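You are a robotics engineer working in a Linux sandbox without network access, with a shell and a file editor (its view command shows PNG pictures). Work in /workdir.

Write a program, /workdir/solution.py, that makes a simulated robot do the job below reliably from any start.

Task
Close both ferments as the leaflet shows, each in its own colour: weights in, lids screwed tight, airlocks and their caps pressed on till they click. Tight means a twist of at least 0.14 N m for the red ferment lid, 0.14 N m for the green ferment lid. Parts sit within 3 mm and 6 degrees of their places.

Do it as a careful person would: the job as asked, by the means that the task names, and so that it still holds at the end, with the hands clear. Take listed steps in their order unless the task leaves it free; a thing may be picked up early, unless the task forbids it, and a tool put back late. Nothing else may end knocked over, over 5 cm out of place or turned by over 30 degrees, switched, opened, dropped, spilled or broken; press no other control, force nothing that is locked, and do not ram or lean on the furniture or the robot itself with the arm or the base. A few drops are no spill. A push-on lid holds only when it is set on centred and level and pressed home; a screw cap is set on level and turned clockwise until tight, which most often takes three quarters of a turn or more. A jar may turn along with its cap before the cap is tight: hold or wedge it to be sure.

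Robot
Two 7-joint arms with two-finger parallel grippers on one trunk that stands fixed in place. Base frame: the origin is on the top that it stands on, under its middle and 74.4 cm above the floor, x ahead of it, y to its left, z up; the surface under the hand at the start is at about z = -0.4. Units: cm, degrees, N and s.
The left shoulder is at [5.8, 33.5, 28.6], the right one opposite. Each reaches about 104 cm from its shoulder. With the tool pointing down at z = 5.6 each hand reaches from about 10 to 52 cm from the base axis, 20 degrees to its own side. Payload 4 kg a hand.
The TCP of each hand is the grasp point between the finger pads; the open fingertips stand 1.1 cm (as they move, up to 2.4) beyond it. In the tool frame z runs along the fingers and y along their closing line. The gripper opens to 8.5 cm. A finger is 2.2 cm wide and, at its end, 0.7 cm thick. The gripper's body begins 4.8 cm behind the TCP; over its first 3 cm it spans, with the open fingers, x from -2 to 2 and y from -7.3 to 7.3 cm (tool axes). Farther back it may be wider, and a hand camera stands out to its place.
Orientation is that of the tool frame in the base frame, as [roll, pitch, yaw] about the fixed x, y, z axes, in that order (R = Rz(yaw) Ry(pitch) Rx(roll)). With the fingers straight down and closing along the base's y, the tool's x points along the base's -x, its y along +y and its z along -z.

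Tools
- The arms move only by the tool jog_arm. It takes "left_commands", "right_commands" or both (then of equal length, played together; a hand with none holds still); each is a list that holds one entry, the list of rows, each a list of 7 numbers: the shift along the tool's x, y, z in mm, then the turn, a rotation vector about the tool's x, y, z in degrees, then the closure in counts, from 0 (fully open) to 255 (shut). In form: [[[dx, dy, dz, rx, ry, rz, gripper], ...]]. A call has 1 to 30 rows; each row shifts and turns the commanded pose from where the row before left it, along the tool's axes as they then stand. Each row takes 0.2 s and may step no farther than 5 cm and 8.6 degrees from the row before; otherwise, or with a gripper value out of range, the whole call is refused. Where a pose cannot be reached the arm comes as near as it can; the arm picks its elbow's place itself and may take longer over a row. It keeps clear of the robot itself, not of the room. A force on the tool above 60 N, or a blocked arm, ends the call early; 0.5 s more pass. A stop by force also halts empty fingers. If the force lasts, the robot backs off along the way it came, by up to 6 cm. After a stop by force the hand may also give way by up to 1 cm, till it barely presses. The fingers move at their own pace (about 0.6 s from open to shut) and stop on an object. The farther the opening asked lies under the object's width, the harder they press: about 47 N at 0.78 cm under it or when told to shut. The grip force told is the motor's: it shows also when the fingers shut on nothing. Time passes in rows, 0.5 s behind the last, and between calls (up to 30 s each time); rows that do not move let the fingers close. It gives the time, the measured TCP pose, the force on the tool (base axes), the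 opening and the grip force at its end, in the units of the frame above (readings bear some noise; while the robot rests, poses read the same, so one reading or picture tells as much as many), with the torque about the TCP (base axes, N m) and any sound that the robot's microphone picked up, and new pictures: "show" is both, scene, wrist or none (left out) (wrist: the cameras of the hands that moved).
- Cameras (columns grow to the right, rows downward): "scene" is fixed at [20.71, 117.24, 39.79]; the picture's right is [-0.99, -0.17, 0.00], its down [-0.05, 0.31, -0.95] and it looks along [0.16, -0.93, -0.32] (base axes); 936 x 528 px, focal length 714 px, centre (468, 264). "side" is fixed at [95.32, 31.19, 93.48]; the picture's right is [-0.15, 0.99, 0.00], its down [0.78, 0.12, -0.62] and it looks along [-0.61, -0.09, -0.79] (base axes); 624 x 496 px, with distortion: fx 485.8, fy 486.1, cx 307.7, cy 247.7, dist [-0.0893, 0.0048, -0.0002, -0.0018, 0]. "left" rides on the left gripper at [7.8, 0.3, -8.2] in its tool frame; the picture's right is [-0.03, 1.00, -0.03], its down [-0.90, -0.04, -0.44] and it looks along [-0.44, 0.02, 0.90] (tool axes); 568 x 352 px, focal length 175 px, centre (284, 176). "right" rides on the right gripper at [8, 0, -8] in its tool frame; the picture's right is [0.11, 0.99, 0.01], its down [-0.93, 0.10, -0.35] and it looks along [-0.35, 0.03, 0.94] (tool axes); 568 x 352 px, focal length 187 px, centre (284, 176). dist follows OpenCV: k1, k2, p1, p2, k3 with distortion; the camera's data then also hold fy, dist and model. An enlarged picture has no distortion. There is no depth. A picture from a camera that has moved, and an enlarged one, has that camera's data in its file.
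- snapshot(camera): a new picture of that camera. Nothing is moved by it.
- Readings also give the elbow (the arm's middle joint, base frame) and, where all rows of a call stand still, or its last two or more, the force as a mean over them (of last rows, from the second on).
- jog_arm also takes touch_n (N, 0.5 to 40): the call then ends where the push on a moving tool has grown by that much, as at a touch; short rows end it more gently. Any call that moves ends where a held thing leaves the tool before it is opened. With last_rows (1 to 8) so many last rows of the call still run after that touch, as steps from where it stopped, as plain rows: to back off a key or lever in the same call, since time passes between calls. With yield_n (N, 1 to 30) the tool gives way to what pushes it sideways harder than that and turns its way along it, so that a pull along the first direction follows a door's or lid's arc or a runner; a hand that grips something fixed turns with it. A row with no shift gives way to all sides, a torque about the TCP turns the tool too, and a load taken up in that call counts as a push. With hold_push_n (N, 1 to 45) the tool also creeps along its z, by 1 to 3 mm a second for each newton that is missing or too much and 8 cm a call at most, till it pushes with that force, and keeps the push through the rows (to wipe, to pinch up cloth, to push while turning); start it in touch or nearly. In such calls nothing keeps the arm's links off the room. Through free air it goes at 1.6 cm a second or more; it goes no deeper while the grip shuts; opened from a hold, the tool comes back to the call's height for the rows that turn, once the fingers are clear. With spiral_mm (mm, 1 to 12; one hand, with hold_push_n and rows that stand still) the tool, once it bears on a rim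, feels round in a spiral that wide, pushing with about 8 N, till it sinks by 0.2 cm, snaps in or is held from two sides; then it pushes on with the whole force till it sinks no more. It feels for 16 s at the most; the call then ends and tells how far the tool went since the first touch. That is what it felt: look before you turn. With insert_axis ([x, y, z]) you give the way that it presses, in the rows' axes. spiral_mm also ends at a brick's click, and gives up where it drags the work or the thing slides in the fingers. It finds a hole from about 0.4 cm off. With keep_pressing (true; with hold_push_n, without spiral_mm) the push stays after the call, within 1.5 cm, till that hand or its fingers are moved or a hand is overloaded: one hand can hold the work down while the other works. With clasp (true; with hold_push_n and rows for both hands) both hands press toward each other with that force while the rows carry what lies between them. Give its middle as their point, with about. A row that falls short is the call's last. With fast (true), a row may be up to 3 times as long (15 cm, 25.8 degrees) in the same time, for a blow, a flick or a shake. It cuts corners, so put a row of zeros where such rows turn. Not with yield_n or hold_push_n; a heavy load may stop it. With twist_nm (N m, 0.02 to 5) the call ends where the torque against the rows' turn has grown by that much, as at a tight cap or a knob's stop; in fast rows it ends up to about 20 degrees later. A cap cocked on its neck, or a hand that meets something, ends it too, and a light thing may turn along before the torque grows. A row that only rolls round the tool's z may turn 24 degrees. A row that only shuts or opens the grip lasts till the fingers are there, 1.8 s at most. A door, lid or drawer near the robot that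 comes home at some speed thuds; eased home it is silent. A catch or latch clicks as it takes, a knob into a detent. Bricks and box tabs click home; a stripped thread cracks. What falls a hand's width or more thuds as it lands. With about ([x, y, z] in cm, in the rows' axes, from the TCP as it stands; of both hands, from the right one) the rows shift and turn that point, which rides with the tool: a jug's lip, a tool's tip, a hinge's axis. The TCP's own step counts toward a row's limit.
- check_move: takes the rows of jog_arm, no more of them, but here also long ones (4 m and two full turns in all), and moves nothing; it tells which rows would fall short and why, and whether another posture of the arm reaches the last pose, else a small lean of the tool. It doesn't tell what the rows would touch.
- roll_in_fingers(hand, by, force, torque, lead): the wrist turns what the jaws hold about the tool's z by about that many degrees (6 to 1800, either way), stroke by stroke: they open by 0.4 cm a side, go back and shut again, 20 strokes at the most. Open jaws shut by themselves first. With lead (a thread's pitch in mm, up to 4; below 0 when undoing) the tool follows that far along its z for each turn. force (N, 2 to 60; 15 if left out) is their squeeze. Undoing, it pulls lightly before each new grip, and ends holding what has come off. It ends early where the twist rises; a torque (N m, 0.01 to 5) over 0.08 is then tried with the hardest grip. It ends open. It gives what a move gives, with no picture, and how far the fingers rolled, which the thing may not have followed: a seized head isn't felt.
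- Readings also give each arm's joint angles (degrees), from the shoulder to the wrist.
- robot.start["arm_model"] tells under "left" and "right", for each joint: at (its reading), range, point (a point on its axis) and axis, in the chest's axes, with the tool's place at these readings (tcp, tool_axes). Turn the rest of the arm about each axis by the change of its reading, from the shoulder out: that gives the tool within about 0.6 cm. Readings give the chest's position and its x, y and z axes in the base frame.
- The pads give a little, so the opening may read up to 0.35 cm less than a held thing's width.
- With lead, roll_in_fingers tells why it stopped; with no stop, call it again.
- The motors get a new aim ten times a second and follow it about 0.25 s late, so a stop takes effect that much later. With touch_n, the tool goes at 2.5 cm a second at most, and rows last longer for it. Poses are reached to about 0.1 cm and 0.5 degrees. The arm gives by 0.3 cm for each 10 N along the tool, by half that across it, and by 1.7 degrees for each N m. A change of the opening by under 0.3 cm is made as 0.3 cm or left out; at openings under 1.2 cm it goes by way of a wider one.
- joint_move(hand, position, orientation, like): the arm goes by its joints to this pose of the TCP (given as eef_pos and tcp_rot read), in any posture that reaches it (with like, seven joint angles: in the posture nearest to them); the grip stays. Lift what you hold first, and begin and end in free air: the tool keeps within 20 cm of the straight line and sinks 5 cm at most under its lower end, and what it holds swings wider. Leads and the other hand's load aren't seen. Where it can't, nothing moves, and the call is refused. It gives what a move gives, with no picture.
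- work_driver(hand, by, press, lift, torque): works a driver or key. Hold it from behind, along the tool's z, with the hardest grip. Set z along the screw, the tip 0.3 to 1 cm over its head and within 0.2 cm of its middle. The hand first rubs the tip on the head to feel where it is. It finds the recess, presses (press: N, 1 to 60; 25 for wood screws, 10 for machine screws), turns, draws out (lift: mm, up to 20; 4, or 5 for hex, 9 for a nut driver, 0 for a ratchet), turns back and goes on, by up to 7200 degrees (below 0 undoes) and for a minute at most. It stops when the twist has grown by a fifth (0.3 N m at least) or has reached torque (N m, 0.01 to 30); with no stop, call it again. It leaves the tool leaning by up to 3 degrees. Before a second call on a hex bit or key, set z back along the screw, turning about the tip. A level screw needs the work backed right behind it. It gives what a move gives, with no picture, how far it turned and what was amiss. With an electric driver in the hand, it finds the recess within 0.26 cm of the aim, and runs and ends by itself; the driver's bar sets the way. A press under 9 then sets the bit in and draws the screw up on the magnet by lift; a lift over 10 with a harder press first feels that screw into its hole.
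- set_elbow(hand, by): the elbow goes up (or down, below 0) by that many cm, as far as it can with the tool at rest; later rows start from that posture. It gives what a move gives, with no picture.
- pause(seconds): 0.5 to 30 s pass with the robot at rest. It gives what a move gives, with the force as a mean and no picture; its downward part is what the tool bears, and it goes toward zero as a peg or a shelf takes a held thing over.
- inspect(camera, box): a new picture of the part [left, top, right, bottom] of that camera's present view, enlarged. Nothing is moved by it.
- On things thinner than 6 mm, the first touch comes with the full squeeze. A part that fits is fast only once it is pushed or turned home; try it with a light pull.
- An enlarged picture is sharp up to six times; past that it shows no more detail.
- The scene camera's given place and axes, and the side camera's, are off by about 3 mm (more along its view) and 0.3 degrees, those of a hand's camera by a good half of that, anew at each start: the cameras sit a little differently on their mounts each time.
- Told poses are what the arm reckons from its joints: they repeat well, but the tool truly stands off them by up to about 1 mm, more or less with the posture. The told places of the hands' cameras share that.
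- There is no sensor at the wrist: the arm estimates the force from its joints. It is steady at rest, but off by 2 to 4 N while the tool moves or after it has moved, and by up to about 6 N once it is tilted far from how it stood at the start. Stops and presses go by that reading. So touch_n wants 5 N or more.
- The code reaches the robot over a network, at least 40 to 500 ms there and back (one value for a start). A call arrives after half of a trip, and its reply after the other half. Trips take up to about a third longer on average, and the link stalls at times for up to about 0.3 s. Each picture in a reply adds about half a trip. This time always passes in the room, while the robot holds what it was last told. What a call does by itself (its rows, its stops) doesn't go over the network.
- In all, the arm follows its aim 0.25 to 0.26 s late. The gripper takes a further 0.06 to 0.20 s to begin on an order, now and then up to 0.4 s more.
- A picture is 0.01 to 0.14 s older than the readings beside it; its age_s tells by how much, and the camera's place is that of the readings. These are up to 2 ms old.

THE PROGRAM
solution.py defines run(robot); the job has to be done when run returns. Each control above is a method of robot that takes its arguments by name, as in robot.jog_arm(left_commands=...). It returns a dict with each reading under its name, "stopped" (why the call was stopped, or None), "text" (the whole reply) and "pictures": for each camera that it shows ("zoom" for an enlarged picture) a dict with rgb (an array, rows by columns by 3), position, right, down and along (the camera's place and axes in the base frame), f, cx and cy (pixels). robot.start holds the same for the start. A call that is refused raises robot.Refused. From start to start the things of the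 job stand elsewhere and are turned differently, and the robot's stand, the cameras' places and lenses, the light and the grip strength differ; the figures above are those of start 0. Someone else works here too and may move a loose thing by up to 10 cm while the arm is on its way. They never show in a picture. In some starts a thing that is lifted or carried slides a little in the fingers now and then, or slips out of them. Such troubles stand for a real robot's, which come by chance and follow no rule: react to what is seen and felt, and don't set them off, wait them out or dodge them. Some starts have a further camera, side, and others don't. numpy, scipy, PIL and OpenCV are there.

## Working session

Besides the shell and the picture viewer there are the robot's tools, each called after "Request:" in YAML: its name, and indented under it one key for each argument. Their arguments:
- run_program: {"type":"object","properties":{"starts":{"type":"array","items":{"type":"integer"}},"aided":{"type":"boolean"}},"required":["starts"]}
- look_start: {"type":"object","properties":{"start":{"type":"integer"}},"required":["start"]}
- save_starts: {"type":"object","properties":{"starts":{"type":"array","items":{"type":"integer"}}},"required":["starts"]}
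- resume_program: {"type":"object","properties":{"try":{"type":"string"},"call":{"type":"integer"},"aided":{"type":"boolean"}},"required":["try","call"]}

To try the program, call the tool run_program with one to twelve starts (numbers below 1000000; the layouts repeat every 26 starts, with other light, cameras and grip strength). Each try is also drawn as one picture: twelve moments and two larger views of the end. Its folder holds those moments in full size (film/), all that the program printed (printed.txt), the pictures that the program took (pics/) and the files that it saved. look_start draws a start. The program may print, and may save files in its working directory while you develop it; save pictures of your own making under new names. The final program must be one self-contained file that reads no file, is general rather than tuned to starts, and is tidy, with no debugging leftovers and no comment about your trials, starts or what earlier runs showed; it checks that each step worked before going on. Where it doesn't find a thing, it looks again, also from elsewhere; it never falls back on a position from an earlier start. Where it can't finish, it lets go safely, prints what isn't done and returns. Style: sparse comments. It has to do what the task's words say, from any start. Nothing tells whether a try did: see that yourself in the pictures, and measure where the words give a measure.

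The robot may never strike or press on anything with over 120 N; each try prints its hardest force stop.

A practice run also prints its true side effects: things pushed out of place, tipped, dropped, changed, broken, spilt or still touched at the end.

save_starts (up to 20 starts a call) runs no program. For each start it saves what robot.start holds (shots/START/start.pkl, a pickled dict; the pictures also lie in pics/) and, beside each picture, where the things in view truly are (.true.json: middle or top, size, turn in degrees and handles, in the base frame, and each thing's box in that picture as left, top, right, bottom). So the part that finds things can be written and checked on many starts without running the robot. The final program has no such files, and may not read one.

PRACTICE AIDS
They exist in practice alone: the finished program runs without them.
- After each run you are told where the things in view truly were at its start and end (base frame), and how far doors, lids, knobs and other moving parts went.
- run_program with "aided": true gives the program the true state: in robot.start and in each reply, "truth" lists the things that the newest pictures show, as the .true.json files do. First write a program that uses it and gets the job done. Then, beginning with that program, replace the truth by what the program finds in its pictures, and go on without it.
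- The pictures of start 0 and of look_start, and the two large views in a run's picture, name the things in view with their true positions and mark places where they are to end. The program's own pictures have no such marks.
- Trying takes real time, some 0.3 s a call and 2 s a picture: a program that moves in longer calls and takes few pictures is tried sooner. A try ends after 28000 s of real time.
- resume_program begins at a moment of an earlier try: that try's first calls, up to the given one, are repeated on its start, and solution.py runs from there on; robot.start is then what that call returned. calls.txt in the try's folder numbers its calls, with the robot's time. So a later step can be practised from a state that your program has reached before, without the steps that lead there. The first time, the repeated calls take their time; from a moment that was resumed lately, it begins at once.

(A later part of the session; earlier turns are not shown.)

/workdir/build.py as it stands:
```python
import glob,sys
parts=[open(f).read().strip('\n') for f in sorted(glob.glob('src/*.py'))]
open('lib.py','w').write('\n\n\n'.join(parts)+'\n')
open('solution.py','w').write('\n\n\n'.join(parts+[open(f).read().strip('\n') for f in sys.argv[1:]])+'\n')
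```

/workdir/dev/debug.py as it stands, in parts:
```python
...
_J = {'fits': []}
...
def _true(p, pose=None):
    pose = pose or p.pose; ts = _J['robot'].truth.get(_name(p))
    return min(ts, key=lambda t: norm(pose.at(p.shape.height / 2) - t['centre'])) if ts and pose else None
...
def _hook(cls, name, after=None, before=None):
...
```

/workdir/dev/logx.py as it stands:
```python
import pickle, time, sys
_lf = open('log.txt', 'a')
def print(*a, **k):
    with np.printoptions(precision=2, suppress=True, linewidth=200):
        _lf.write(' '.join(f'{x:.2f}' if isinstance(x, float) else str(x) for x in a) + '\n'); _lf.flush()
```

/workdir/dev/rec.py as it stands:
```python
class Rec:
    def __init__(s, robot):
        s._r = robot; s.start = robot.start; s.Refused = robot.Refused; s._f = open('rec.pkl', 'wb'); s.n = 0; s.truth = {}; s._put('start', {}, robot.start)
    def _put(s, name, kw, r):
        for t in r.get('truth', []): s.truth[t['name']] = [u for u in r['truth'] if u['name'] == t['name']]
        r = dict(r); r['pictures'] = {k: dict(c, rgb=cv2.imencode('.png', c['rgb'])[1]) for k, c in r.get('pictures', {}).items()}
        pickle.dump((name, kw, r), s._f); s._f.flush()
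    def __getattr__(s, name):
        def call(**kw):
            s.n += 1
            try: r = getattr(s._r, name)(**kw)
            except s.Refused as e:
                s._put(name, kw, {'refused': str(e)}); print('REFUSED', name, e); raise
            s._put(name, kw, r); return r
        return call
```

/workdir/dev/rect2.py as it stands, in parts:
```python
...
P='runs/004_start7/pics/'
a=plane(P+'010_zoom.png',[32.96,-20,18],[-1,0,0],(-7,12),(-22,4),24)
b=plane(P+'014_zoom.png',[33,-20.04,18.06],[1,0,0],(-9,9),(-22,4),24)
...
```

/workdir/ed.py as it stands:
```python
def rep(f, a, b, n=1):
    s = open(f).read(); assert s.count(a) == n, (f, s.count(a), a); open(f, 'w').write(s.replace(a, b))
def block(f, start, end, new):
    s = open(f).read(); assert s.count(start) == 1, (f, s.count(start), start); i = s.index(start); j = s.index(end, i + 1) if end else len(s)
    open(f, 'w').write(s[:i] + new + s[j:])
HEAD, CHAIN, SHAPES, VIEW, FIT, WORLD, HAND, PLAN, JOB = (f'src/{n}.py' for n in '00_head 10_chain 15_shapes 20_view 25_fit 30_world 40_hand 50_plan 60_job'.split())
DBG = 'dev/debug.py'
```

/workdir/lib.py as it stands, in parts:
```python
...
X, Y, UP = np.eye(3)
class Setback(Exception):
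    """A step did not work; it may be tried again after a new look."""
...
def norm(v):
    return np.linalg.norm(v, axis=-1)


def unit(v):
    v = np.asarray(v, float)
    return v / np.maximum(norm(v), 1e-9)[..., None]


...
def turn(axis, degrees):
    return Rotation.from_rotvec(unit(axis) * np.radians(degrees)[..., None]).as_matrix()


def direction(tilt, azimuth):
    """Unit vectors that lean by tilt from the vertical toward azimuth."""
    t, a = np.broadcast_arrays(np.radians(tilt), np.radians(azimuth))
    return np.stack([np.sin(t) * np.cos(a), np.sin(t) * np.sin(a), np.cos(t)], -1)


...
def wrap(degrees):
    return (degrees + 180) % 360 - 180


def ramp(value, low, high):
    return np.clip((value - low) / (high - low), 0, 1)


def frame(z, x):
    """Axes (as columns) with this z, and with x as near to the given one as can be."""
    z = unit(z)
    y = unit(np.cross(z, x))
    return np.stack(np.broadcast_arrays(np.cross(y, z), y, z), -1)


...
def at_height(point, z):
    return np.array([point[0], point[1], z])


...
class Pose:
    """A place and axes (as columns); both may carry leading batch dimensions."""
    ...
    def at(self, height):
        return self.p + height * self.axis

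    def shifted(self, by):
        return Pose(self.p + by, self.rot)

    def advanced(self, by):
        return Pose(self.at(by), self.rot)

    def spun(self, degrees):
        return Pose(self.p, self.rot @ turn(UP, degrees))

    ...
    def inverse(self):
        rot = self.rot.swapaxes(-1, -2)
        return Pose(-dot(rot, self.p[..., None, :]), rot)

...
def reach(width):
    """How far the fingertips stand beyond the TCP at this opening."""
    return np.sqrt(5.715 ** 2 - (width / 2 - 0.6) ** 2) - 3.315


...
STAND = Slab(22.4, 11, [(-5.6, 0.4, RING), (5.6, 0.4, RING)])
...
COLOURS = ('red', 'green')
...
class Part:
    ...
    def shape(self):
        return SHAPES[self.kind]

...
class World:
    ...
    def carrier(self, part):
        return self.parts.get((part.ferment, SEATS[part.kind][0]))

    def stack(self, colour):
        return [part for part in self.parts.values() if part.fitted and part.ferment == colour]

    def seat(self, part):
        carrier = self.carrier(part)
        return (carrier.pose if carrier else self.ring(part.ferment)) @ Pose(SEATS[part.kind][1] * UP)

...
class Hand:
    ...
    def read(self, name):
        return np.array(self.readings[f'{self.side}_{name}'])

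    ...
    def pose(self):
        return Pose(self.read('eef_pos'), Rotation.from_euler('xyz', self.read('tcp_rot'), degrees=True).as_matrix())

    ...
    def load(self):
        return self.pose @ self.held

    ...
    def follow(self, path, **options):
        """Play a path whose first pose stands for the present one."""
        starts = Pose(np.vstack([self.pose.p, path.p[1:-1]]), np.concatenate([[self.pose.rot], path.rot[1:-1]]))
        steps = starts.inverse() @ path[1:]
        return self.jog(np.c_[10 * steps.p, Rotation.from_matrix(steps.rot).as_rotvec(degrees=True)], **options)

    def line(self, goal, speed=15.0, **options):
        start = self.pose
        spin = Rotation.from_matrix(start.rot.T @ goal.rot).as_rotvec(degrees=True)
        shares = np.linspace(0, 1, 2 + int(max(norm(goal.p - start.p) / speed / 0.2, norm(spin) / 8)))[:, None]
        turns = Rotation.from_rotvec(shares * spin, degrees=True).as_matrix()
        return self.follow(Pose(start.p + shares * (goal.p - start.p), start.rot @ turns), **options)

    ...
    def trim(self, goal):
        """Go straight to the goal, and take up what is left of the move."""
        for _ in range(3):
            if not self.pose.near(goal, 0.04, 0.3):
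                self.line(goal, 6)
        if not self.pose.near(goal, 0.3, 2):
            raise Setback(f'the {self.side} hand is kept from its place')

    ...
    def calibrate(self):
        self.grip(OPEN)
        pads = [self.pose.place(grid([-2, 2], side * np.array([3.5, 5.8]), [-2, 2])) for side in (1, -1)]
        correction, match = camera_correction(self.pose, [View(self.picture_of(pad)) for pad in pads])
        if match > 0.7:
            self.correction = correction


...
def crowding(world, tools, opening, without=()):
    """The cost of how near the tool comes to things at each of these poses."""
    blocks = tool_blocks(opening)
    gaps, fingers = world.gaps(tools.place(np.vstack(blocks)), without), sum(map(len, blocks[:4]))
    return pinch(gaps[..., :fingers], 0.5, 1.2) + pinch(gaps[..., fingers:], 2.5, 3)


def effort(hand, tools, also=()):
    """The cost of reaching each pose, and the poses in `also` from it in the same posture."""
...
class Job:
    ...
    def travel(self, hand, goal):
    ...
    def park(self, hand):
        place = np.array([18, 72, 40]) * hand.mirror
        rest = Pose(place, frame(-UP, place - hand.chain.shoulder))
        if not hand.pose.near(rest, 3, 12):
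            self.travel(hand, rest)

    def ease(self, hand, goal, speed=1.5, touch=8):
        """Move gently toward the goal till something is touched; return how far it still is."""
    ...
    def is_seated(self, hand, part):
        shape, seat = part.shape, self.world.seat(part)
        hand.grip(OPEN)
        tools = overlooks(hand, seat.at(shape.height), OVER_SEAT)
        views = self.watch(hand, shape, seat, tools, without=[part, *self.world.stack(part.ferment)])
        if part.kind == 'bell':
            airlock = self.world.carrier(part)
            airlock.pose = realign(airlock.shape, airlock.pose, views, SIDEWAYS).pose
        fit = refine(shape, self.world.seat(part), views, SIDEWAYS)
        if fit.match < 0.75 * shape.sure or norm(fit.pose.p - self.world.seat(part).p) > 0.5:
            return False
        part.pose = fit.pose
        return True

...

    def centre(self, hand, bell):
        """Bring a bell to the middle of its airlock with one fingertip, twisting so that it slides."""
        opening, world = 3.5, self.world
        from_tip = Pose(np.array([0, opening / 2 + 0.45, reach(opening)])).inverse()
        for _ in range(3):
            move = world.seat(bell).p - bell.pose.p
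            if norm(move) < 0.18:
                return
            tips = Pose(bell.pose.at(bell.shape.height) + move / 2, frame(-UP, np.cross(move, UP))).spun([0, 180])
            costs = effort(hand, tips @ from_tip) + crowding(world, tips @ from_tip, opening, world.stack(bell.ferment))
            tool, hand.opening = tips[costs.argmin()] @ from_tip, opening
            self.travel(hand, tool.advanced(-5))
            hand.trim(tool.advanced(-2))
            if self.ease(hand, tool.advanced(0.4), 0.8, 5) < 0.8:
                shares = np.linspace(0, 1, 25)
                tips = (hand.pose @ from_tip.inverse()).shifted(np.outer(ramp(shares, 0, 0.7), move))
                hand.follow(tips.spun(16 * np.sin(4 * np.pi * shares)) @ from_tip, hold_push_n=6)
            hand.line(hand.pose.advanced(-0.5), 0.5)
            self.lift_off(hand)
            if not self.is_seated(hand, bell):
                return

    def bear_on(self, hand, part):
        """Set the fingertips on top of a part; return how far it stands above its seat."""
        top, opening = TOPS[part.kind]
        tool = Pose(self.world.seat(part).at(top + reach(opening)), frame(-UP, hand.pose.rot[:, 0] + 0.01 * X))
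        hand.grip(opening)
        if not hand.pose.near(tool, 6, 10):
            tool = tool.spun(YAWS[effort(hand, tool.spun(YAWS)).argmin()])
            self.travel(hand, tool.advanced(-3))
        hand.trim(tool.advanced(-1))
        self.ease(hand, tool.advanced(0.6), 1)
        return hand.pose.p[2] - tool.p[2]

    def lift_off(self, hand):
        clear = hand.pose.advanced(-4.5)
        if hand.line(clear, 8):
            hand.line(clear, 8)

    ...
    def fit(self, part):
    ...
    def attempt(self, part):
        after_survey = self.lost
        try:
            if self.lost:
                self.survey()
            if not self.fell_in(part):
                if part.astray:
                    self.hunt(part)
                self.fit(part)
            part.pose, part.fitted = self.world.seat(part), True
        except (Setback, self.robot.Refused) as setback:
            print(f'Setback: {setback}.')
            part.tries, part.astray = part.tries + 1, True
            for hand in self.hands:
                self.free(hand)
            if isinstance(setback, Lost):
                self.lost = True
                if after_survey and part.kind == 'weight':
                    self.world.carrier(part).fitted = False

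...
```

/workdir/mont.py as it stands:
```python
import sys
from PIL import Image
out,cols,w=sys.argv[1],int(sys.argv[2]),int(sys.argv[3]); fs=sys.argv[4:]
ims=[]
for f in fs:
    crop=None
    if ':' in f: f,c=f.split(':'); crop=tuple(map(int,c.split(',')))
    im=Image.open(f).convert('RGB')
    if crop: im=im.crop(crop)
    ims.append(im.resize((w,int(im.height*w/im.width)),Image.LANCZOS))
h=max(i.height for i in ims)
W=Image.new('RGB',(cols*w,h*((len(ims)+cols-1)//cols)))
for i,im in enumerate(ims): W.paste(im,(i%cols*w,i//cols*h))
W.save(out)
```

```bash
cd /workdir; ls runs/034_start117/pics | grep png | tail -48 | sed 's/_zoom.png//' | tr '\n' ' '; python3 mont.py tmp/a.png 8 190 $(ls runs/034_start117/pics/*.png | tail -48)
```

```text
508 513 517 520 525 531 533 535 549 551 563 565 579 581 593 595 597 599 605 610 612 614 624 626 630 633 638 642 651 653 658 663 666 668 680 682 687 691 701 703 707 712 714 716 728 730 734 736 
```

View /workdir/tmp/a.png

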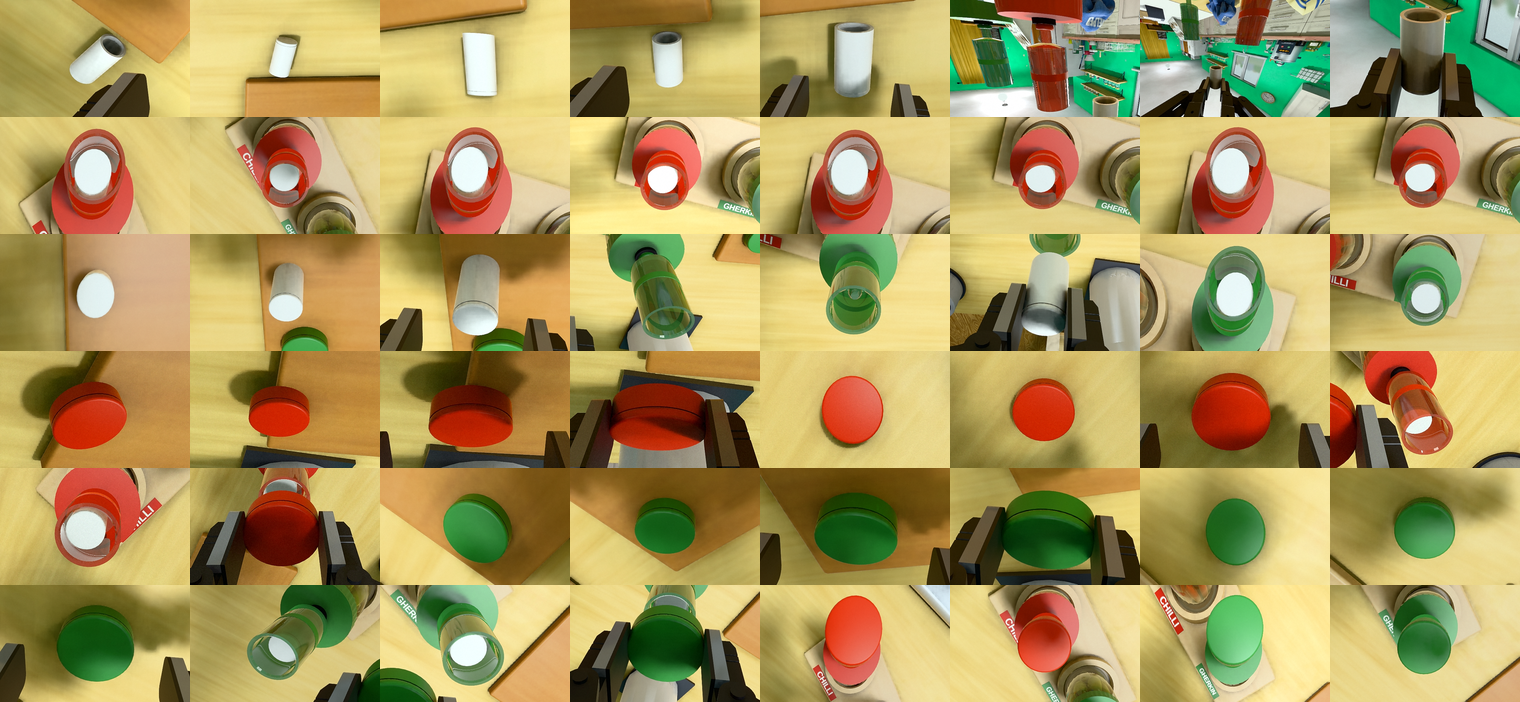

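```bash
cd /workdir; awk 'NR>=484 && NR<=548' runs/034_start117/calls.txt | awk '{printf "%s:%s:%s ", $1,$2,substr($4,1,4)}'; echo; cat lg.sh
```

```text
484:854.1:insp 485:856.4:jog_ 486:856.7:insp 487:858.3:jog_ 488:859.3:jog_ 489:860.3:jog_ 490:863.3:jog_ 491:864.4:jog_ 492:865.4:jog_ 493:866.4:jog_ 494:867.6:jog_ 495:869.2:jog_ 496:870.8:jog_ 497:875.0:jog_ 498:876.4:jog_ 499:876.7:insp 500:878.4:jog_ 501:878.7:insp 502:881.8:jog_ 503:883.2:jog_ 504:884.2:jog_ 505:885.2:jog_ 506:889.4:jog_ 507:891.0:jog_ 508:896.7:jog_ 509:898.7:jog_ 510:900.2:jog_ 511:901.6:jog_ 512:903.4:jog_ 513:903.7:insp 514:905.4:jog_ 515:905.7:insp 516:908.3:jog_ 517:910.6:join 518:912.1:jog_ 519:913.1:jog_ 520:914.1:jog_ 521:918.2:jog_ 522:919.7:jog_ 523:925.4:jog_ 524:927.2:jog_ 525:928.8:jog_ 526:930.2:jog_ 527:932.7:jog_ 528:933.0:insp 529:934.6:jog_ 530:934.9:insp 531:937.6:jog_ 532:939.0:jog_ 533:940.0:jog_ 534:941.0:jog_ 535:945.1:jog_ 536:946.6:jog_ 537:952.3:jog_ 538:954.1:jog_ 539:955.6:jog_ 540:957.2:jog_ 541:959.8:jog_ 542:960.0:insp 543:961.9:jog_ 544:962.2:insp 545:966.4:jog_ 546:966.8:insp 547:968.4:jog_ 548:968.7:insp 
#!/bin/bash
# lg.sh rundir [width] [v]  (v: with jog lines)
cat runs/$1/log.txt | grep -v '^  File\|^    [a-z~^]\|^ *[~^]*$' | { [ -n "$3" ] && cat || grep -v '^       \[' ; } | sed "s/; the commanded pose.*got//; s/ ([a-z]* hand): the force on the tool changed by as much as was asked/ TOUCH/; s/ferment's //; s/{'touch_n': \([0-9]*\)}/t\1/; s/  */ /g" | cut -c1-${2:-220}
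```

Request:
save_starts:
  starts: [117]

```text
shots/117: start.pkl, pics/000_scene.true.json, pics/000_right.true.json, pics/000_left.true.json, pics/000_side.true.json
```

```bash
cd /workdir; cat > tmp/res0.py <<'EOF'
def _setup(robot):
    _J['t0'] = time.time(); r = _J['robot'] = Rec(robot); now = r.start
    r.start = pickle.load(open('/workdir/shots/117/start.pkl', 'rb')); j = _J['job'] = Job(r); j.readings.update(now); w = j.world
    w.table = -0.35; w.stand = Pose(np.array([30.5, -15.25, -0.35]), turn(UP, -101)); w.sockets = dict(zip(COLOURS, STAND.sockets))
    for p in w.parts.values():
        if p.kind not in ('bell', 'cap'): p.pose, p.fitted = w.seat(p), True
    hand = min(j.hands, key=lambda h: h.pose.p[2]); bell = w.parts['red', 'bell']; _J['part'] = bell
    print(hand.side, hand.pose.p, w.seat(bell).p)
    return j, w, hand, bell
def _off(w, bell): print('   TRUE', np.subtract(_true(bell)['centre'], _true(w.carrier(bell))['centre']), _true(bell)['tilt'], _true(bell)['yaw'], 'airlock', _true(w.carrier(bell))['centre'], 'meas', bell.pose.p - w.seat(bell).p, w.seat(bell).p)
_hook(Job, 'is_seated', lambda j, r, h, p: _off(j.world, p))
EOF
cat > tmp/res.py <<'EOF'
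def run(robot):
    j, w, hand, bell = _setup(robot)
    j.is_seated(hand, bell); hand.calibrate(); j.is_seated(hand, bell); j.centre(hand, bell)
EOF
python3 build.py dev/logx.py dev/rec.py dev/debug.py tmp/res0.py tmp/res.py
```

```text
(no output)
```

Request:
resume_program:
  try: "034_start117"
  call: 495
  aided: true

```text
start 117: the program ran to its end; ended at 968 s after 56 calls; force stops 0; side effects: none; picture: runs/036_start117/film.png
truly, at the start (base frame, cm): ferment stand middle [30.5, -15.3, 1.3], turned -101.0 degrees; chilli jar middle [32.3, 26.4, 6.6], turned -91.0 degrees; pickle weight middle [20.4, 15.4, 2.2], turned -158.0 degrees; airlock bell middle [12.7, 15.5, 0.6], turned 90.0 degrees; gherkin jar middle [37.2, -54.7, 6.6], turned -93.0 degrees; pickle weight middle [28.0, -55.5, 2.2], turned -87.0 degrees; airlock bell middle [33.6, -36.3, 2.7], turned 38.0 degrees; red ferment lid middle [20.7, 31.0, 1.8], turned 17.0 degrees; red airlock middle [28.4, 36.6, 2.4], turned -66.0 degrees; red airlock cap middle [19.3, 37.2, 1.5], turned 101.0 degrees; green ferment lid middle [27.5, -46.5, 1.8], turned -87.0 degrees; green airlock middle [36.7, -46.0, 5.1], turned -87.0 degrees; green airlock cap middle [27.0, -38.0, 1.5], turned -87.0 degrees; blue t-shirt middle [62.4, -42.4, 3.3], its own corners (two of the hem, then the upper outer ends) [[68.0, -42.2, -0.2], [65.8, -45.2, 2.2], [58.7, -39.9, -0.2], [64.6, -48.9, -0.3]], the middle of its top edge [56.8, -45.3, -0.2], 18% lying open; gherkin board middle [32.0, -46.8, 0.8], turned -87.0 degrees; ferment leaflet middle [52.5, 26.5, 12.9], turned -81.0 degrees
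truly, at the end (base frame, cm): ferment stand middle [30.5, -15.3, 1.3], turned -101.0 degrees; chilli jar middle [31.8, -9.8, 6.9], turned -155.0 degrees; pickle weight middle [31.9, -9.8, 10.3], turned 152.0 degrees; airlock bell middle [31.7, -9.5, 17.2], turned -57.0 degrees; gherkin jar middle [29.6, -20.8, 6.9], turned -33.0 degrees; pickle weight middle [29.5, -20.8, 10.3], turned 5.0 degrees; airlock bell middle [33.6, -36.3, 2.7], turned 38.0 degrees; red ferment lid middle [31.8, -9.8, 12.3], turned 12.0 degrees; red airlock middle [31.8, -9.8, 16.4], turned -57.0 degrees; red airlock cap middle [19.3, 37.2, 1.5], turned 101.0 degrees; green ferment lid middle [29.6, -20.8, 12.3], turned -135.0 degrees; green airlock middle [29.6, -20.8, 16.4], turned -38.0 degrees; green airlock cap middle [27.0, -38.0, 1.5], turned -87.0 degrees; butter muslin middle [59.7, -7.8, 2.8], its own corners [[46.4, -7.9, 3.5], [57.1, -16.0, 0.0], [63.0, -18.8, 1.6], [59.4, -7.2, 6.1]], 28% lying open; enamel tray middle [58.4, -11.4, 0.9], turned -78.0 degrees
```

```bash
cd /workdir; ./lg.sh $(ls runs | tail -1) 170 v
```

```text
right [27.23 -5.6 22.06] [31.96 -9.83 15.27]
 [1 871s] r 1 [27.25 -5.62 22.06] F [ 2.3 0.7 -3.3] Mz -0.27 w 8.52 0.10 j7 19 
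 seated [6 878s] True m 0.70 [ 0.07 0.2 -0. ]
 TRUE [0. 0.2 0.8] 0 -63.00 airlock [32.1, -9.8, 16.4] meas [ 0.07 0.2 -0. ] [31.98 -9.87 15.26]
 [7 880s] r 1 [ 29.81 -11.34 32.5 ] F [-0.2 -2.7 -1.8] Mz -0.13 w 8.52 0.10 j7 3 
calib right [ 0.04 -0.04 -0.08] m 0.82
 [10 882s] r 1 [ 29.81 -11.34 32.49] F [-0.2 -2.7 -1.8] Mz -0.12 w 8.52 0.10 j7 3 
 seated [14 886s] True m 0.69 [0.06 0.19 0. ]
 TRUE [0. 0.2 0.8] 0 -63.00 airlock [32.1, -9.8, 16.4] meas [0.06 0.19 0. ] [32.08 -9.84 15.27]
 [20 898s] r 16 t5 [32.78 -7.59 21.46] F [-0.3 -1.8 -1.2] Mz 0.00 w 3.49 0.00 j7 -59 ["stopped in row 15 TOUCH"]
 [21 900s] r 4 t5 [32.78 -7.58 21.46] F [ 0. -2.7 -0.2] Mz 0.02 w 3.49 0.30 j7 -59 ["stopped in row 4 TOUCH"]
 [22 906s] r 24 {'hold_push_n': 6} [32.69 -7.75 21.25] F [-1.5 -1.5 5.9] Mz -0.01 w 3.60 1.90 j7 -60 
 [25 911s] r 1 [32.7 -7.8 25.92] F [ 0.4 -2. -2.8] Mz -0.21 w 8.48 0.10 j7 -60 
 seated [29 916s] True m 0.69 [0.02 0.3 0. ]
 TRUE [0. 0.3 0.8] 0 -62.00 airlock [32.1, -9.8, 16.4] meas [0.02 0.3 0. ] [32.04 -9.86 15.27]
 [34 926s] r 15 t5 [32.22 -7.57 21.46] F [-2.1 -2.9 -1.2] Mz 0.15 w 3.55 0.40 j7 -49 ["stopped in row 15 TOUCH"]
 [35 928s] r 4 t5 [32.24 -7.54 21.46] F [-1.4 -2.1 -1.3] Mz 0.02 w 3.55 0.10 j7 -49 ["stopped in row 4 TOUCH"]
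 [36 933s] r 24 {'hold_push_n': 6} [32.23 -7.93 20.87] F [-1.9 -3.6 5.7] Mz 0.10 w 3.76 2.50 j7 -49 
 [39 938s] r 1 [32.21 -7.87 25.49] F [-0.5 -1.5 -4.2] Mz -0.08 w 8.52 0.00 j7 -49 
 seated [43 942s] True m 0.67 [-0.07 0.29 0. ]
 TRUE [0. 0.3 0.8] 0 -60.00 airlock [31.8, -9.8, 16.4] meas [-0.07 0.29 0. ] [31.82 -9.85 15.27]
 [47 950s] r 16 t5 [31.37 -7.54 21.47] F [ 0.5 -0.8 -0.8] Mz 0.07 w 3.49 0.10 j7 -34 ["stopped in row 14 TOUCH"]
 [48 952s] r 4 t5 [31.35 -7.6 21.44] F [-0.5 -1.6 -1.3] Mz -0.01 w 3.49 0.10 j7 -34 ["stopped in row 4 TOUCH"]
 [49 958s] r 24 {'hold_push_n': 6} [31.5 -7.93 20.96] F [-2.3 -3.7 3.3] Mz -0.08 w 3.67 1.30 j7 -33 
 [52 963s] r 1 [31.38 -7.89 25.6 ] F [-0.1 -1.9 -1.2] Mz 0.03 w 8.52 0.10 j7 -33 
 seated [56 968s] True m 0.68 [-0.12 0.29 0. ]
 TRUE [-0.1 0.3 0.8] 0 -57.00 airlock [31.8, -9.8, 16.4] meas [-0.12 0.29 0. ] [31.82 -9.83 15.26]
```

```bash
cd /workdir; cat > tmp/t.py <<'EOF'
import glob,re,numpy as np
np.set_printoptions(precision=2,suppress=True)
num=lambda s:np.array([float(x) for x in s.split()])
for d in sorted(glob.glob('runs/0[23]*')):
    try: L=open(d+'/log.txt').read().split('\n')
    except: continue
    pend=None
    for i,l in enumerate(L):
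        if 'carrier [' in l and ' at [' in l: c=num(l.split(' at [')[1].split(']')[0])
        if "'hold_push_n': 6}" in l:
            p=num(l.split('} [')[1].split(']')[0]); p0=num(L[i-1].split('} [')[1].split(']')[0]) if '} [' in L[i-1] else p; pend=(m,np.sign(-(p-c)[:2]@m[:2]),p[2]-p0[2],l.split(' w ')[1][:4])
        if 'seated' in l:
            m=num(l.split('[')[-1].strip('] '))
            if pend: print(d[5:],'pull' if pend[1]>0 else 'push',f'{np.linalg.norm(pend[0]):.2f} -> {np.linalg.norm(m):.2f} along {m@pend[0]/np.linalg.norm(pend[0]):.2f} sank {pend[2]:.2f}',pend[3]); pend=None
EOF
python3 tmp/t.py
```

```text
022_start12 pull 0.18 -> 0.25 along -0.25 sank -0.04 3.53
022_start12 push 0.25 -> 0.14 along 0.11 sank -0.06 3.55
022_start13 pull 0.21 -> 0.16 along 0.15 sank -0.01 3.55
022_start9 push 0.32 -> 0.38 along 0.37 sank -0.21 3.60
022_start9 push 0.38 -> 0.04 along -0.01 sank -0.01 3.49
022_start9 pull 0.18 -> 0.15 along 0.15 sank -0.03 3.51
023_start11 push 0.24 -> 0.04 along -0.03 sank -0.03 3.56
023_start18 pull 0.26 -> 0.28 along 0.28 sank -0.05 3.48
023_start18 pull 0.28 -> 0.14 along 0.14 sank -0.03 3.56
023_start53 pull 0.27 -> 0.03 along -0.02 sank -0.05 3.53
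023_start60 pull 0.23 -> 0.05 along 0.05 sank -0.04 3.57
026_start24 push 0.20 -> 0.14 along 0.13 sank -0.06 3.48
030_start50 pull 0.18 -> 0.22 along 0.21 sank -0.01 3.47
030_start50 pull 0.22 -> 0.11 along -0.10 sank -0.03 3.52
036_start117 push 0.20 -> 0.30 along 0.29 sank -0.21 3.60
036_start117 push 0.30 -> 0.30 along 0.28 sank -0.59 3.76
036_start117 push 0.30 -> 0.31 along 0.31 sank -0.48 3.67
```

```bash
cd /workdir; cat > tmp/res1.py <<'EOF'
def walk(self, hand, bell, move, aside=0.12, gain=1.0, push=None, depth=0.12):
    opening, world = 3.5, self.world
    from_tip = Pose(np.array([0, opening / 2 + 0.5, reach(opening)])).inverse()
    top = world.seat(bell).at(bell.shape.height); side = unit(np.cross(UP, move))
    tips = Pose(top - move / 2 - aside * side / 2, frame(-UP, side)).spun([0, 180])
    tool, hand.opening = tips[effort(hand, tips @ from_tip).argmin()] @ from_tip, opening
    self.travel(hand, tool.advanced(-5)); hand.trim(tool.advanced(-2))
    left = self.ease(hand, tool.advanced(0.4), 0.8, 5); z0 = hand.pose.p[2]
    if left < 0.8:
        s = np.linspace(0, 1, 25); go, lean = ramp(s, 0.35, 0.75), ramp(s, 0.12, 0.3) - ramp(s, 0.8, 1)
        tips = (hand.pose @ from_tip.inverse()).shifted(np.outer(go, move) + np.outer(lean, aside * side) - np.outer(ramp(s, 0, .1), (0 if push else depth) * UP))
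        hand.follow(tips.spun(-gain * go * np.degrees(norm(move) / 1.05)) @ from_tip, **({'hold_push_n': push} if push else {}))
    r = ('pull' if tool.rot[:, 1] @ move < 0 else 'push', round(left, 2), round(hand.pose.p[2] - z0, 2), hand.width, hand.read('contact_force')[2])
    hand.line(hand.pose.advanced(-0.5), 0.5); self.lift_off(hand); self.is_seated(hand, bell)
    return r
def trials(robot, variants, n):
    j, w, hand, bell = _setup(robot); rng = np.random.default_rng(1)
    j.is_seated(hand, bell); hand.calibrate(); j.is_seated(hand, bell)
    for i in range(n):
        for v in variants:
            o = bell.pose.p - w.seat(bell).p; y0 = _true(bell)['yaw']; a0 = w.seat(bell).p
            move = at_height(-o, 0) if norm(o) > .15 else .22 * direction(90, rng.uniform(0, 360)) - at_height(o, 0) * .5
            r = walk(j, hand, bell, move, **v); d = bell.pose.p - w.seat(bell).p - o; u = unit(move)
            print('TRIAL', v, *r, '| from', norm(o), 'want', norm(move), 'got', d @ u, d @ np.cross(UP, u), 'yaw', wrap(_true(bell)['yaw'] - y0), 'jar', norm(w.seat(bell).p - a0))
EOF
cat > tmp/res.py <<'EOF'
def run(robot): trials(robot, [dict(), dict(push=4), dict(aside=0.2, depth=.16)], 7)
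EOF
python3 build.py dev/logx.py dev/rec.py dev/debug.py tmp/res0.py tmp/res1.py tmp/res.py
```

```text
(no output)
```

Request:
resume_program:
  try: "034_start117"
  call: 495
  aided: true

```text
start 117: the program ran to its end; ended at 1461 s after 310 calls; force stops 0; side effects: none; picture: runs/037_start117/film.png
truly, at the start (base frame, cm): ferment stand middle [30.5, -15.3, 1.3], turned -101.0 degrees; chilli jar middle [32.3, 26.4, 6.6], turned -91.0 degrees; pickle weight middle [20.4, 15.4, 2.2], turned -158.0 degrees; airlock bell middle [12.7, 15.5, 0.6], turned 90.0 degrees; gherkin jar middle [37.2, -54.7, 6.6], turned -93.0 degrees; pickle weight middle [28.0, -55.5, 2.2], turned -87.0 degrees; airlock bell middle [33.6, -36.3, 2.7], turned 38.0 degrees; red ferment lid middle [20.7, 31.0, 1.8], turned 17.0 degrees; red airlock middle [28.4, 36.6, 2.4], turned -66.0 degrees; red airlock cap middle [19.3, 37.2, 1.5], turned 101.0 degrees; green ferment lid middle [27.5, -46.5, 1.8], turned -87.0 degrees; green airlock middle [36.7, -46.0, 5.1], turned -87.0 degrees; green airlock cap middle [27.0, -38.0, 1.5], turned -87.0 degrees; blue t-shirt middle [62.4, -42.4, 3.3], its own corners (two of the hem, then the upper outer ends) [[68.0, -42.2, -0.2], [65.8, -45.2, 2.2], [58.7, -39.9, -0.2], [64.6, -48.9, -0.3]], the middle of its top edge [56.8, -45.3, -0.2], 18% lying open; gherkin board middle [32.0, -46.8, 0.8], turned -87.0 degrees; ferment leaflet middle [52.5, 26.5, 12.9], turned -81.0 degrees
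truly, at the end (base frame, cm): ferment stand middle [30.5, -15.3, 1.3], turned -101.0 degrees; chilli jar middle [32.1, -9.8, 6.9], turned -147.0 degrees; airlock bell middle [32.2, -9.7, 17.2], turned 164.0 degrees; gherkin jar middle [29.6, -20.8, 6.9], turned -33.0 degrees; pickle weight middle [29.5, -20.8, 10.3], turned 5.0 degrees; airlock bell middle [33.6, -36.3, 2.7], turned 38.0 degrees; red ferment lid middle [32.1, -9.8, 12.3], turned 21.0 degrees; red airlock middle [32.1, -9.8, 16.4], turned -47.0 degrees; red airlock cap middle [19.3, 37.2, 1.5], turned 101.0 degrees; green ferment lid middle [29.6, -20.8, 12.3], turned -135.0 degrees; green airlock middle [29.6, -20.8, 16.4], turned -38.0 degrees; green airlock cap middle [27.0, -38.0, 1.5], turned -87.0 degrees; butter muslin middle [59.7, -7.8, 2.8], its own corners [[46.4, -7.9, 3.5], [57.1, -16.0, 0.0], [63.0, -18.8, 1.6], [59.4, -7.2, 6.1]], 28% lying open; enamel tray middle [58.4, -11.4, 0.9], turned -78.0 degrees
```

```bash
cd /workdir; grep TRIAL runs/$(ls runs | tail -1)/log.txt | cut -c7- | sort -s -k1,1
```

```text
{'aside': 0.2, 'depth': 0.16} push 0.53 -0.06 3.49 2.40 | from 0.19 want 0.19 got 0.21 -0.06 yaw 10.00 jar 0.00
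{'aside': 0.2, 'depth': 0.16} pull 0.48 -0.05 3.52 2.80 | from 0.17 want 0.17 got 0.11 0.11 yaw 9.00 jar 0.01
{'aside': 0.2, 'depth': 0.16} push 0.49 -0.05 3.55 3.10 | from 0.14 want 0.17 got 0.12 -0.04 yaw 7.00 jar 0.05
{'aside': 0.2, 'depth': 0.16} pull 0.45 0.00 3.49 2.90 | from 0.08 want 0.19 got 0.06 0.08 yaw 10.00 jar 0.02
{'aside': 0.2, 'depth': 0.16} pull 0.47 0.00 3.49 2.50 | from 0.22 want 0.22 got 0.17 0.11 yaw 12.00 jar 0.05
{'aside': 0.2, 'depth': 0.16} pull 0.44 -0.02 3.55 2.90 | from 0.19 want 0.19 got 0.17 0.06 yaw 10.00 jar 0.06
{'aside': 0.2, 'depth': 0.16} push 0.44 0.00 3.49 3.80 | from 0.12 want 0.27 got 0.26 0.04 yaw 14.00 jar 0.01
{'push': 4} pull 0.47 -0.01 3.55 3.50 | from 0.01 want 0.22 got 0.16 0.09 yaw 12.00 jar 0.11
{'push': 4} pull 0.48 -0.04 3.55 3.30 | from 0.28 want 0.28 got 0.12 -0.02 yaw 15.00 jar 0.04
{'push': 4} push 0.49 -0.02 3.52 4.10 | from 0.16 want 0.16 got 0.06 0.10 yaw 9.00 jar 0.02
{'push': 4} pull 0.48 -0.05 3.49 5.00 | from 0.13 want 0.28 got 0.15 0.05 yaw 15.00 jar 0.02
{'push': 4} push 0.46 -0.04 3.52 4.70 | from 0.15 want 0.21 got 0.18 -0.00 yaw 10.00 jar 0.05
{'push': 4} push 0.45 -0.08 3.52 4.50 | from 0.27 want 0.27 got 0.18 -0.17 yaw 14.00 jar 0.05
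{'push': 4} push 0.46 -0.10 3.60 4.30 | from 0.18 want 0.18 got 0.10 0.09 yaw 10.00 jar 0.01
{} push 0.52 -0.02 3.49 2.20 | from 0.19 want 0.19 got 0.20 -0.00 yaw 10.00 jar 0.06
{} push 0.49 -0.02 3.52 1.60 | from 0.06 want 0.19 got 0.22 0.07 yaw 8.00 jar 0.01
{} pull 0.48 -0.03 3.49 1.60 | from 0.12 want 0.25 got 0.23 0.10 yaw 12.00 jar 0.10
{} pull 0.47 -0.02 3.49 1.70 | from 0.21 want 0.21 got 0.17 0.12 yaw 11.00 jar 0.02
{} push 0.41 0.03 3.52 1.50 | from 0.18 want 0.18 got 0.05 -0.08 yaw 9.00 jar 0.05
{} pull 0.48 -0.04 3.55 1.50 | from 0.12 want 0.20 got 0.15 0.08 yaw 9.00 jar 0.08
{} pull 0.49 -0.03 3.49 1.10 | from 0.06 want 0.19 got 0.13 0.00 yaw 11.00 jar 0.10
```

```bash
cd /workdir; cat > tmp/e.py <<'EOF'
from ed import *
block(JOB, "    def centre(self, hand, bell):", "    def bear_on(self", '''    def walk(self, hand, bell, move):
        """Shift a bell inside its airlock: one fingertip tips it a little and pivots it on its rim."""
        opening, tipping = 3.5, 0.15 * unit(np.cross(UP, move))
        from_tip = Pose(np.array([0, opening / 2 + 0.5, reach(opening)])).inverse()
        top = self.world.seat(bell).at(bell.shape.height)
        tools = Pose(top - (move + tipping) / 2, frame(-UP, tipping)).spun([0, 180]) @ from_tip
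        costs = effort(hand, tools) + crowding(self.world, tools, opening, [bell, *self.world.stack(bell.ferment)])
        tool, hand.opening = tools[costs.argmin()], opening
        self.travel(hand, tool.advanced(-5))
        hand.trim(tool.advanced(-2))
        if self.ease(hand, tool.advanced(0.4), 0.8, 5) < 0.8:
            rows = np.arange(25)[:, None]
            pressed, tipped, pivoted = ramp(rows, 0, 3), ramp(rows, 3, 7) - ramp(rows, 19, 24), ramp(rows, 8, 18)
            tips = (hand.pose @ from_tip.inverse()).shifted(pivoted * move + tipped * tipping - 0.14 * pressed * UP)
            hand.follow(tips.spun(-pivoted[:, 0] * np.degrees(norm(move) / bell.shape.radius)) @ from_tip)
        hand.line(hand.pose.advanced(-0.5), 0.5)
        self.lift_off(hand)

    def centre(self, bell):
        hand = min(self.hands, key=lambda hand: norm(hand.pose.p - bell.middle))
        for leeway in np.linspace(0.15, 0.24, 7):
            move = at_height(self.world.seat(bell).p - bell.pose.p, 0)
            if norm(move) < leeway:
                return
            self.walk(hand, bell, move)
            if not self.is_seated(hand, bell):
                break
        raise Setback(f'the {bell} does not come to the middle')

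''')
rep(JOB, """                if part.kind == 'bell':
                    self.centre(hand, part)
""", "")
rep(JOB, """                self.fit(part)
""", """                self.fit(part)
            if part.kind == 'bell':
                self.centre(part)
""")
EOF
./e
cat > tmp/res.py <<'EOF'
def run(robot):
    j, w, hand, bell = _setup(robot); rng = np.random.default_rng(2)
    j.is_seated(hand, bell); hand.calibrate(); j.is_seated(hand, bell)
    for i in range(10):
        if i == 5: j.park(hand); hand = hand.other; j.is_seated(hand, bell); hand.calibrate(); j.is_seated(hand, bell)
        print('CENTRE'); j.centre(bell); print('UPSET'); way = direction(90, rng.uniform(0, 360))
        for _ in range(2):
            o = bell.pose.p - w.seat(bell).p
            if norm(o) < .27: j.walk(hand, bell, .3 * way); j.is_seated(hand, bell)
    print('CENTRE'); j.centre(bell)
EOF
python3 build.py dev/logx.py dev/rec.py dev/debug.py tmp/res0.py tmp/res.py
```

```text
unused: [] long: [] lines 1976
```

Request:
resume_program:
  try: "034_start117"
  call: 495
  aided: true

```text
start 117: the program ran to its end; ended at 1659 s after 416 calls; force stops 0; side effects: none; picture: runs/038_start117/film.png
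truly, at the start (base frame, cm): ferment stand middle [30.5, -15.3, 1.3], turned -101.0 degrees; chilli jar middle [32.3, 26.4, 6.6], turned -91.0 degrees; pickle weight middle [20.4, 15.4, 2.2], turned -158.0 degrees; airlock bell middle [12.7, 15.5, 0.6], turned 90.0 degrees; gherkin jar middle [37.2, -54.7, 6.6], turned -93.0 degrees; pickle weight middle [28.0, -55.5, 2.2], turned -87.0 degrees; airlock bell middle [33.6, -36.3, 2.7], turned 38.0 degrees; red ferment lid middle [20.7, 31.0, 1.8], turned 17.0 degrees; red airlock middle [28.4, 36.6, 2.4], turned -66.0 degrees; red airlock cap middle [19.3, 37.2, 1.5], turned 101.0 degrees; green ferment lid middle [27.5, -46.5, 1.8], turned -87.0 degrees; green airlock middle [36.7, -46.0, 5.1], turned -87.0 degrees; green airlock cap middle [27.0, -38.0, 1.5], turned -87.0 degrees; blue t-shirt middle [62.4, -42.4, 3.3], its own corners (two of the hem, then the upper outer ends) [[68.0, -42.2, -0.2], [65.8, -45.2, 2.2], [58.7, -39.9, -0.2], [64.6, -48.9, -0.3]], the middle of its top edge [56.8, -45.3, -0.2], 18% lying open; gherkin board middle [32.0, -46.8, 0.8], turned -87.0 degrees; ferment leaflet middle [52.5, 26.5, 12.9], turned -81.0 degrees
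truly, at the end (base frame, cm): ferment stand middle [30.6, -15.3, 1.3], turned -101.0 degrees; chilli jar middle [32.1, -9.9, 6.9], turned -146.0 degrees; pickle weight middle [32.0, -9.9, 10.3], turned 161.0 degrees; airlock bell middle [32.1, -10.0, 17.2], turned -36.0 degrees; gherkin jar middle [29.6, -20.8, 6.9], turned -33.0 degrees; pickle weight middle [29.5, -20.8, 10.3], turned 5.0 degrees; airlock bell middle [33.6, -36.3, 2.7], turned 38.0 degrees; red ferment lid middle [32.1, -9.9, 12.3], turned 21.0 degrees; red airlock middle [32.1, -9.9, 16.4], turned -47.0 degrees; red airlock cap middle [19.3, 37.2, 1.5], turned 101.0 degrees; green ferment lid middle [29.6, -20.8, 12.3], turned -136.0 degrees; green airlock middle [29.6, -20.8, 16.4], turned -38.0 degrees; green airlock cap middle [27.0, -38.0, 1.5], turned -87.0 degrees; butter muslin middle [59.7, -7.8, 2.8], its own corners [[46.4, -7.9, 3.5], [57.1, -16.0, 0.0], [63.0, -18.8, 1.6], [59.4, -7.2, 6.1]], 28% lying open; enamel tray middle [58.4, -11.4, 0.9], turned -78.0 degrees; address label middle [33.2, -96.7, 7.1], turned -84.0 degrees
```

```bash
cd /workdir; python3 - <<'EOF'
import glob,numpy as np
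for l in open(sorted(glob.glob('runs/*'))[-1]+'/log.txt'):
    if l.startswith('CENTRE'): print('| centre',end=' ')
    elif l.startswith('UPSET'): print('\nupset',end=' ')
    elif 'TRUE' in l: print('%.2f(%.2f)'%tuple(np.hypot(*[float(x) for x in l.split(k+' [')[1].split(']')[0].split()][:2]) for k in('meas','TRUE')),end=' ')
    elif 'False' in l or 'leant' in l or 'REFUSED' in l: print(l)
EOF
python3 build.py
```

```text
0.21(0.20) 0.19(0.20) | centre 0.04(0.00) 
upset 0.22(0.22) 0.31(0.28) | centre 0.13(0.14) 
upset 0.29(0.22) | centre 0.04(0.00) 
upset 0.23(0.22) 0.28(0.28) | centre 0.10(0.10) 
upset 0.11(0.14) 0.29(0.28) | centre 0.13(0.14) 
upset 0.23(0.20) 0.22(0.22) 0.27(0.22) 0.31(0.22) | centre 0.11(0.10) 
upset 0.30(0.32) | centre 0.16(0.14) 
upset 0.13(0.14) 0.29(0.32) | centre 0.07(0.10) 
upset 0.19(0.22) 0.30(0.28) | centre 0.03(0.00) 
upset 0.23(0.22) 0.31(0.28) | centre 0.06(0.00) 
upset 0.30(0.28) | centre 0.11(0.10) 
```

```bash
cd /workdir && cp -r src src_v6 2>/dev/null; python3 build.py && wc -l solution.py && cat dr.sh && ls runs | tail -20 && grep -n "open(\|debug\|truth" solution.py | head
```

```text
1976 solution.py
#!/bin/bash
# dr.sh 'python list expr'
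cd /workdir; ./py -c pass
PYTHONPATH=$PYTHONPATH:/workdir python3 dev/dry.py "list($1)[0::2]" > tmp/o1.txt 2>&1 &
PYTHONPATH=$PYTHONPATH:/workdir python3 dev/dry.py "list($1)[1::2]" > tmp/o2.txt 2>&1; wait
cat tmp/o1.txt tmp/o2.txt > tmp/o.txt; echo "$(grep -c '^##' tmp/o.txt) runs, $(grep -c '^Not done' tmp/o.txt) not done"
awk '/^##/{h=$0;n=0;next} {if(h){print h;h=""}; if(n++<5||/^Not/)print}' tmp/o.txt | sed 's/  */ /g' | cut -c1-190
033_start109
033_start110
033_start111
033_start112
033_start113
033_start114
033_start115
033_start116
034_start117
034_start118
034_start119
034_start120
034_start121
034_start122
034_start123
034_start124
034_start125
036_start117
037_start117
038_start117
```

```bash
cd /workdir && time ./dr.sh '[13,8]'; python3 build.py; md5sum solution.py
```

```text
2 runs, 0 not done
293b0301a398688c2f388f25e624294e  solution.py
real	1m33.427s
user	2m45.344s
sys	0m0.503s
```

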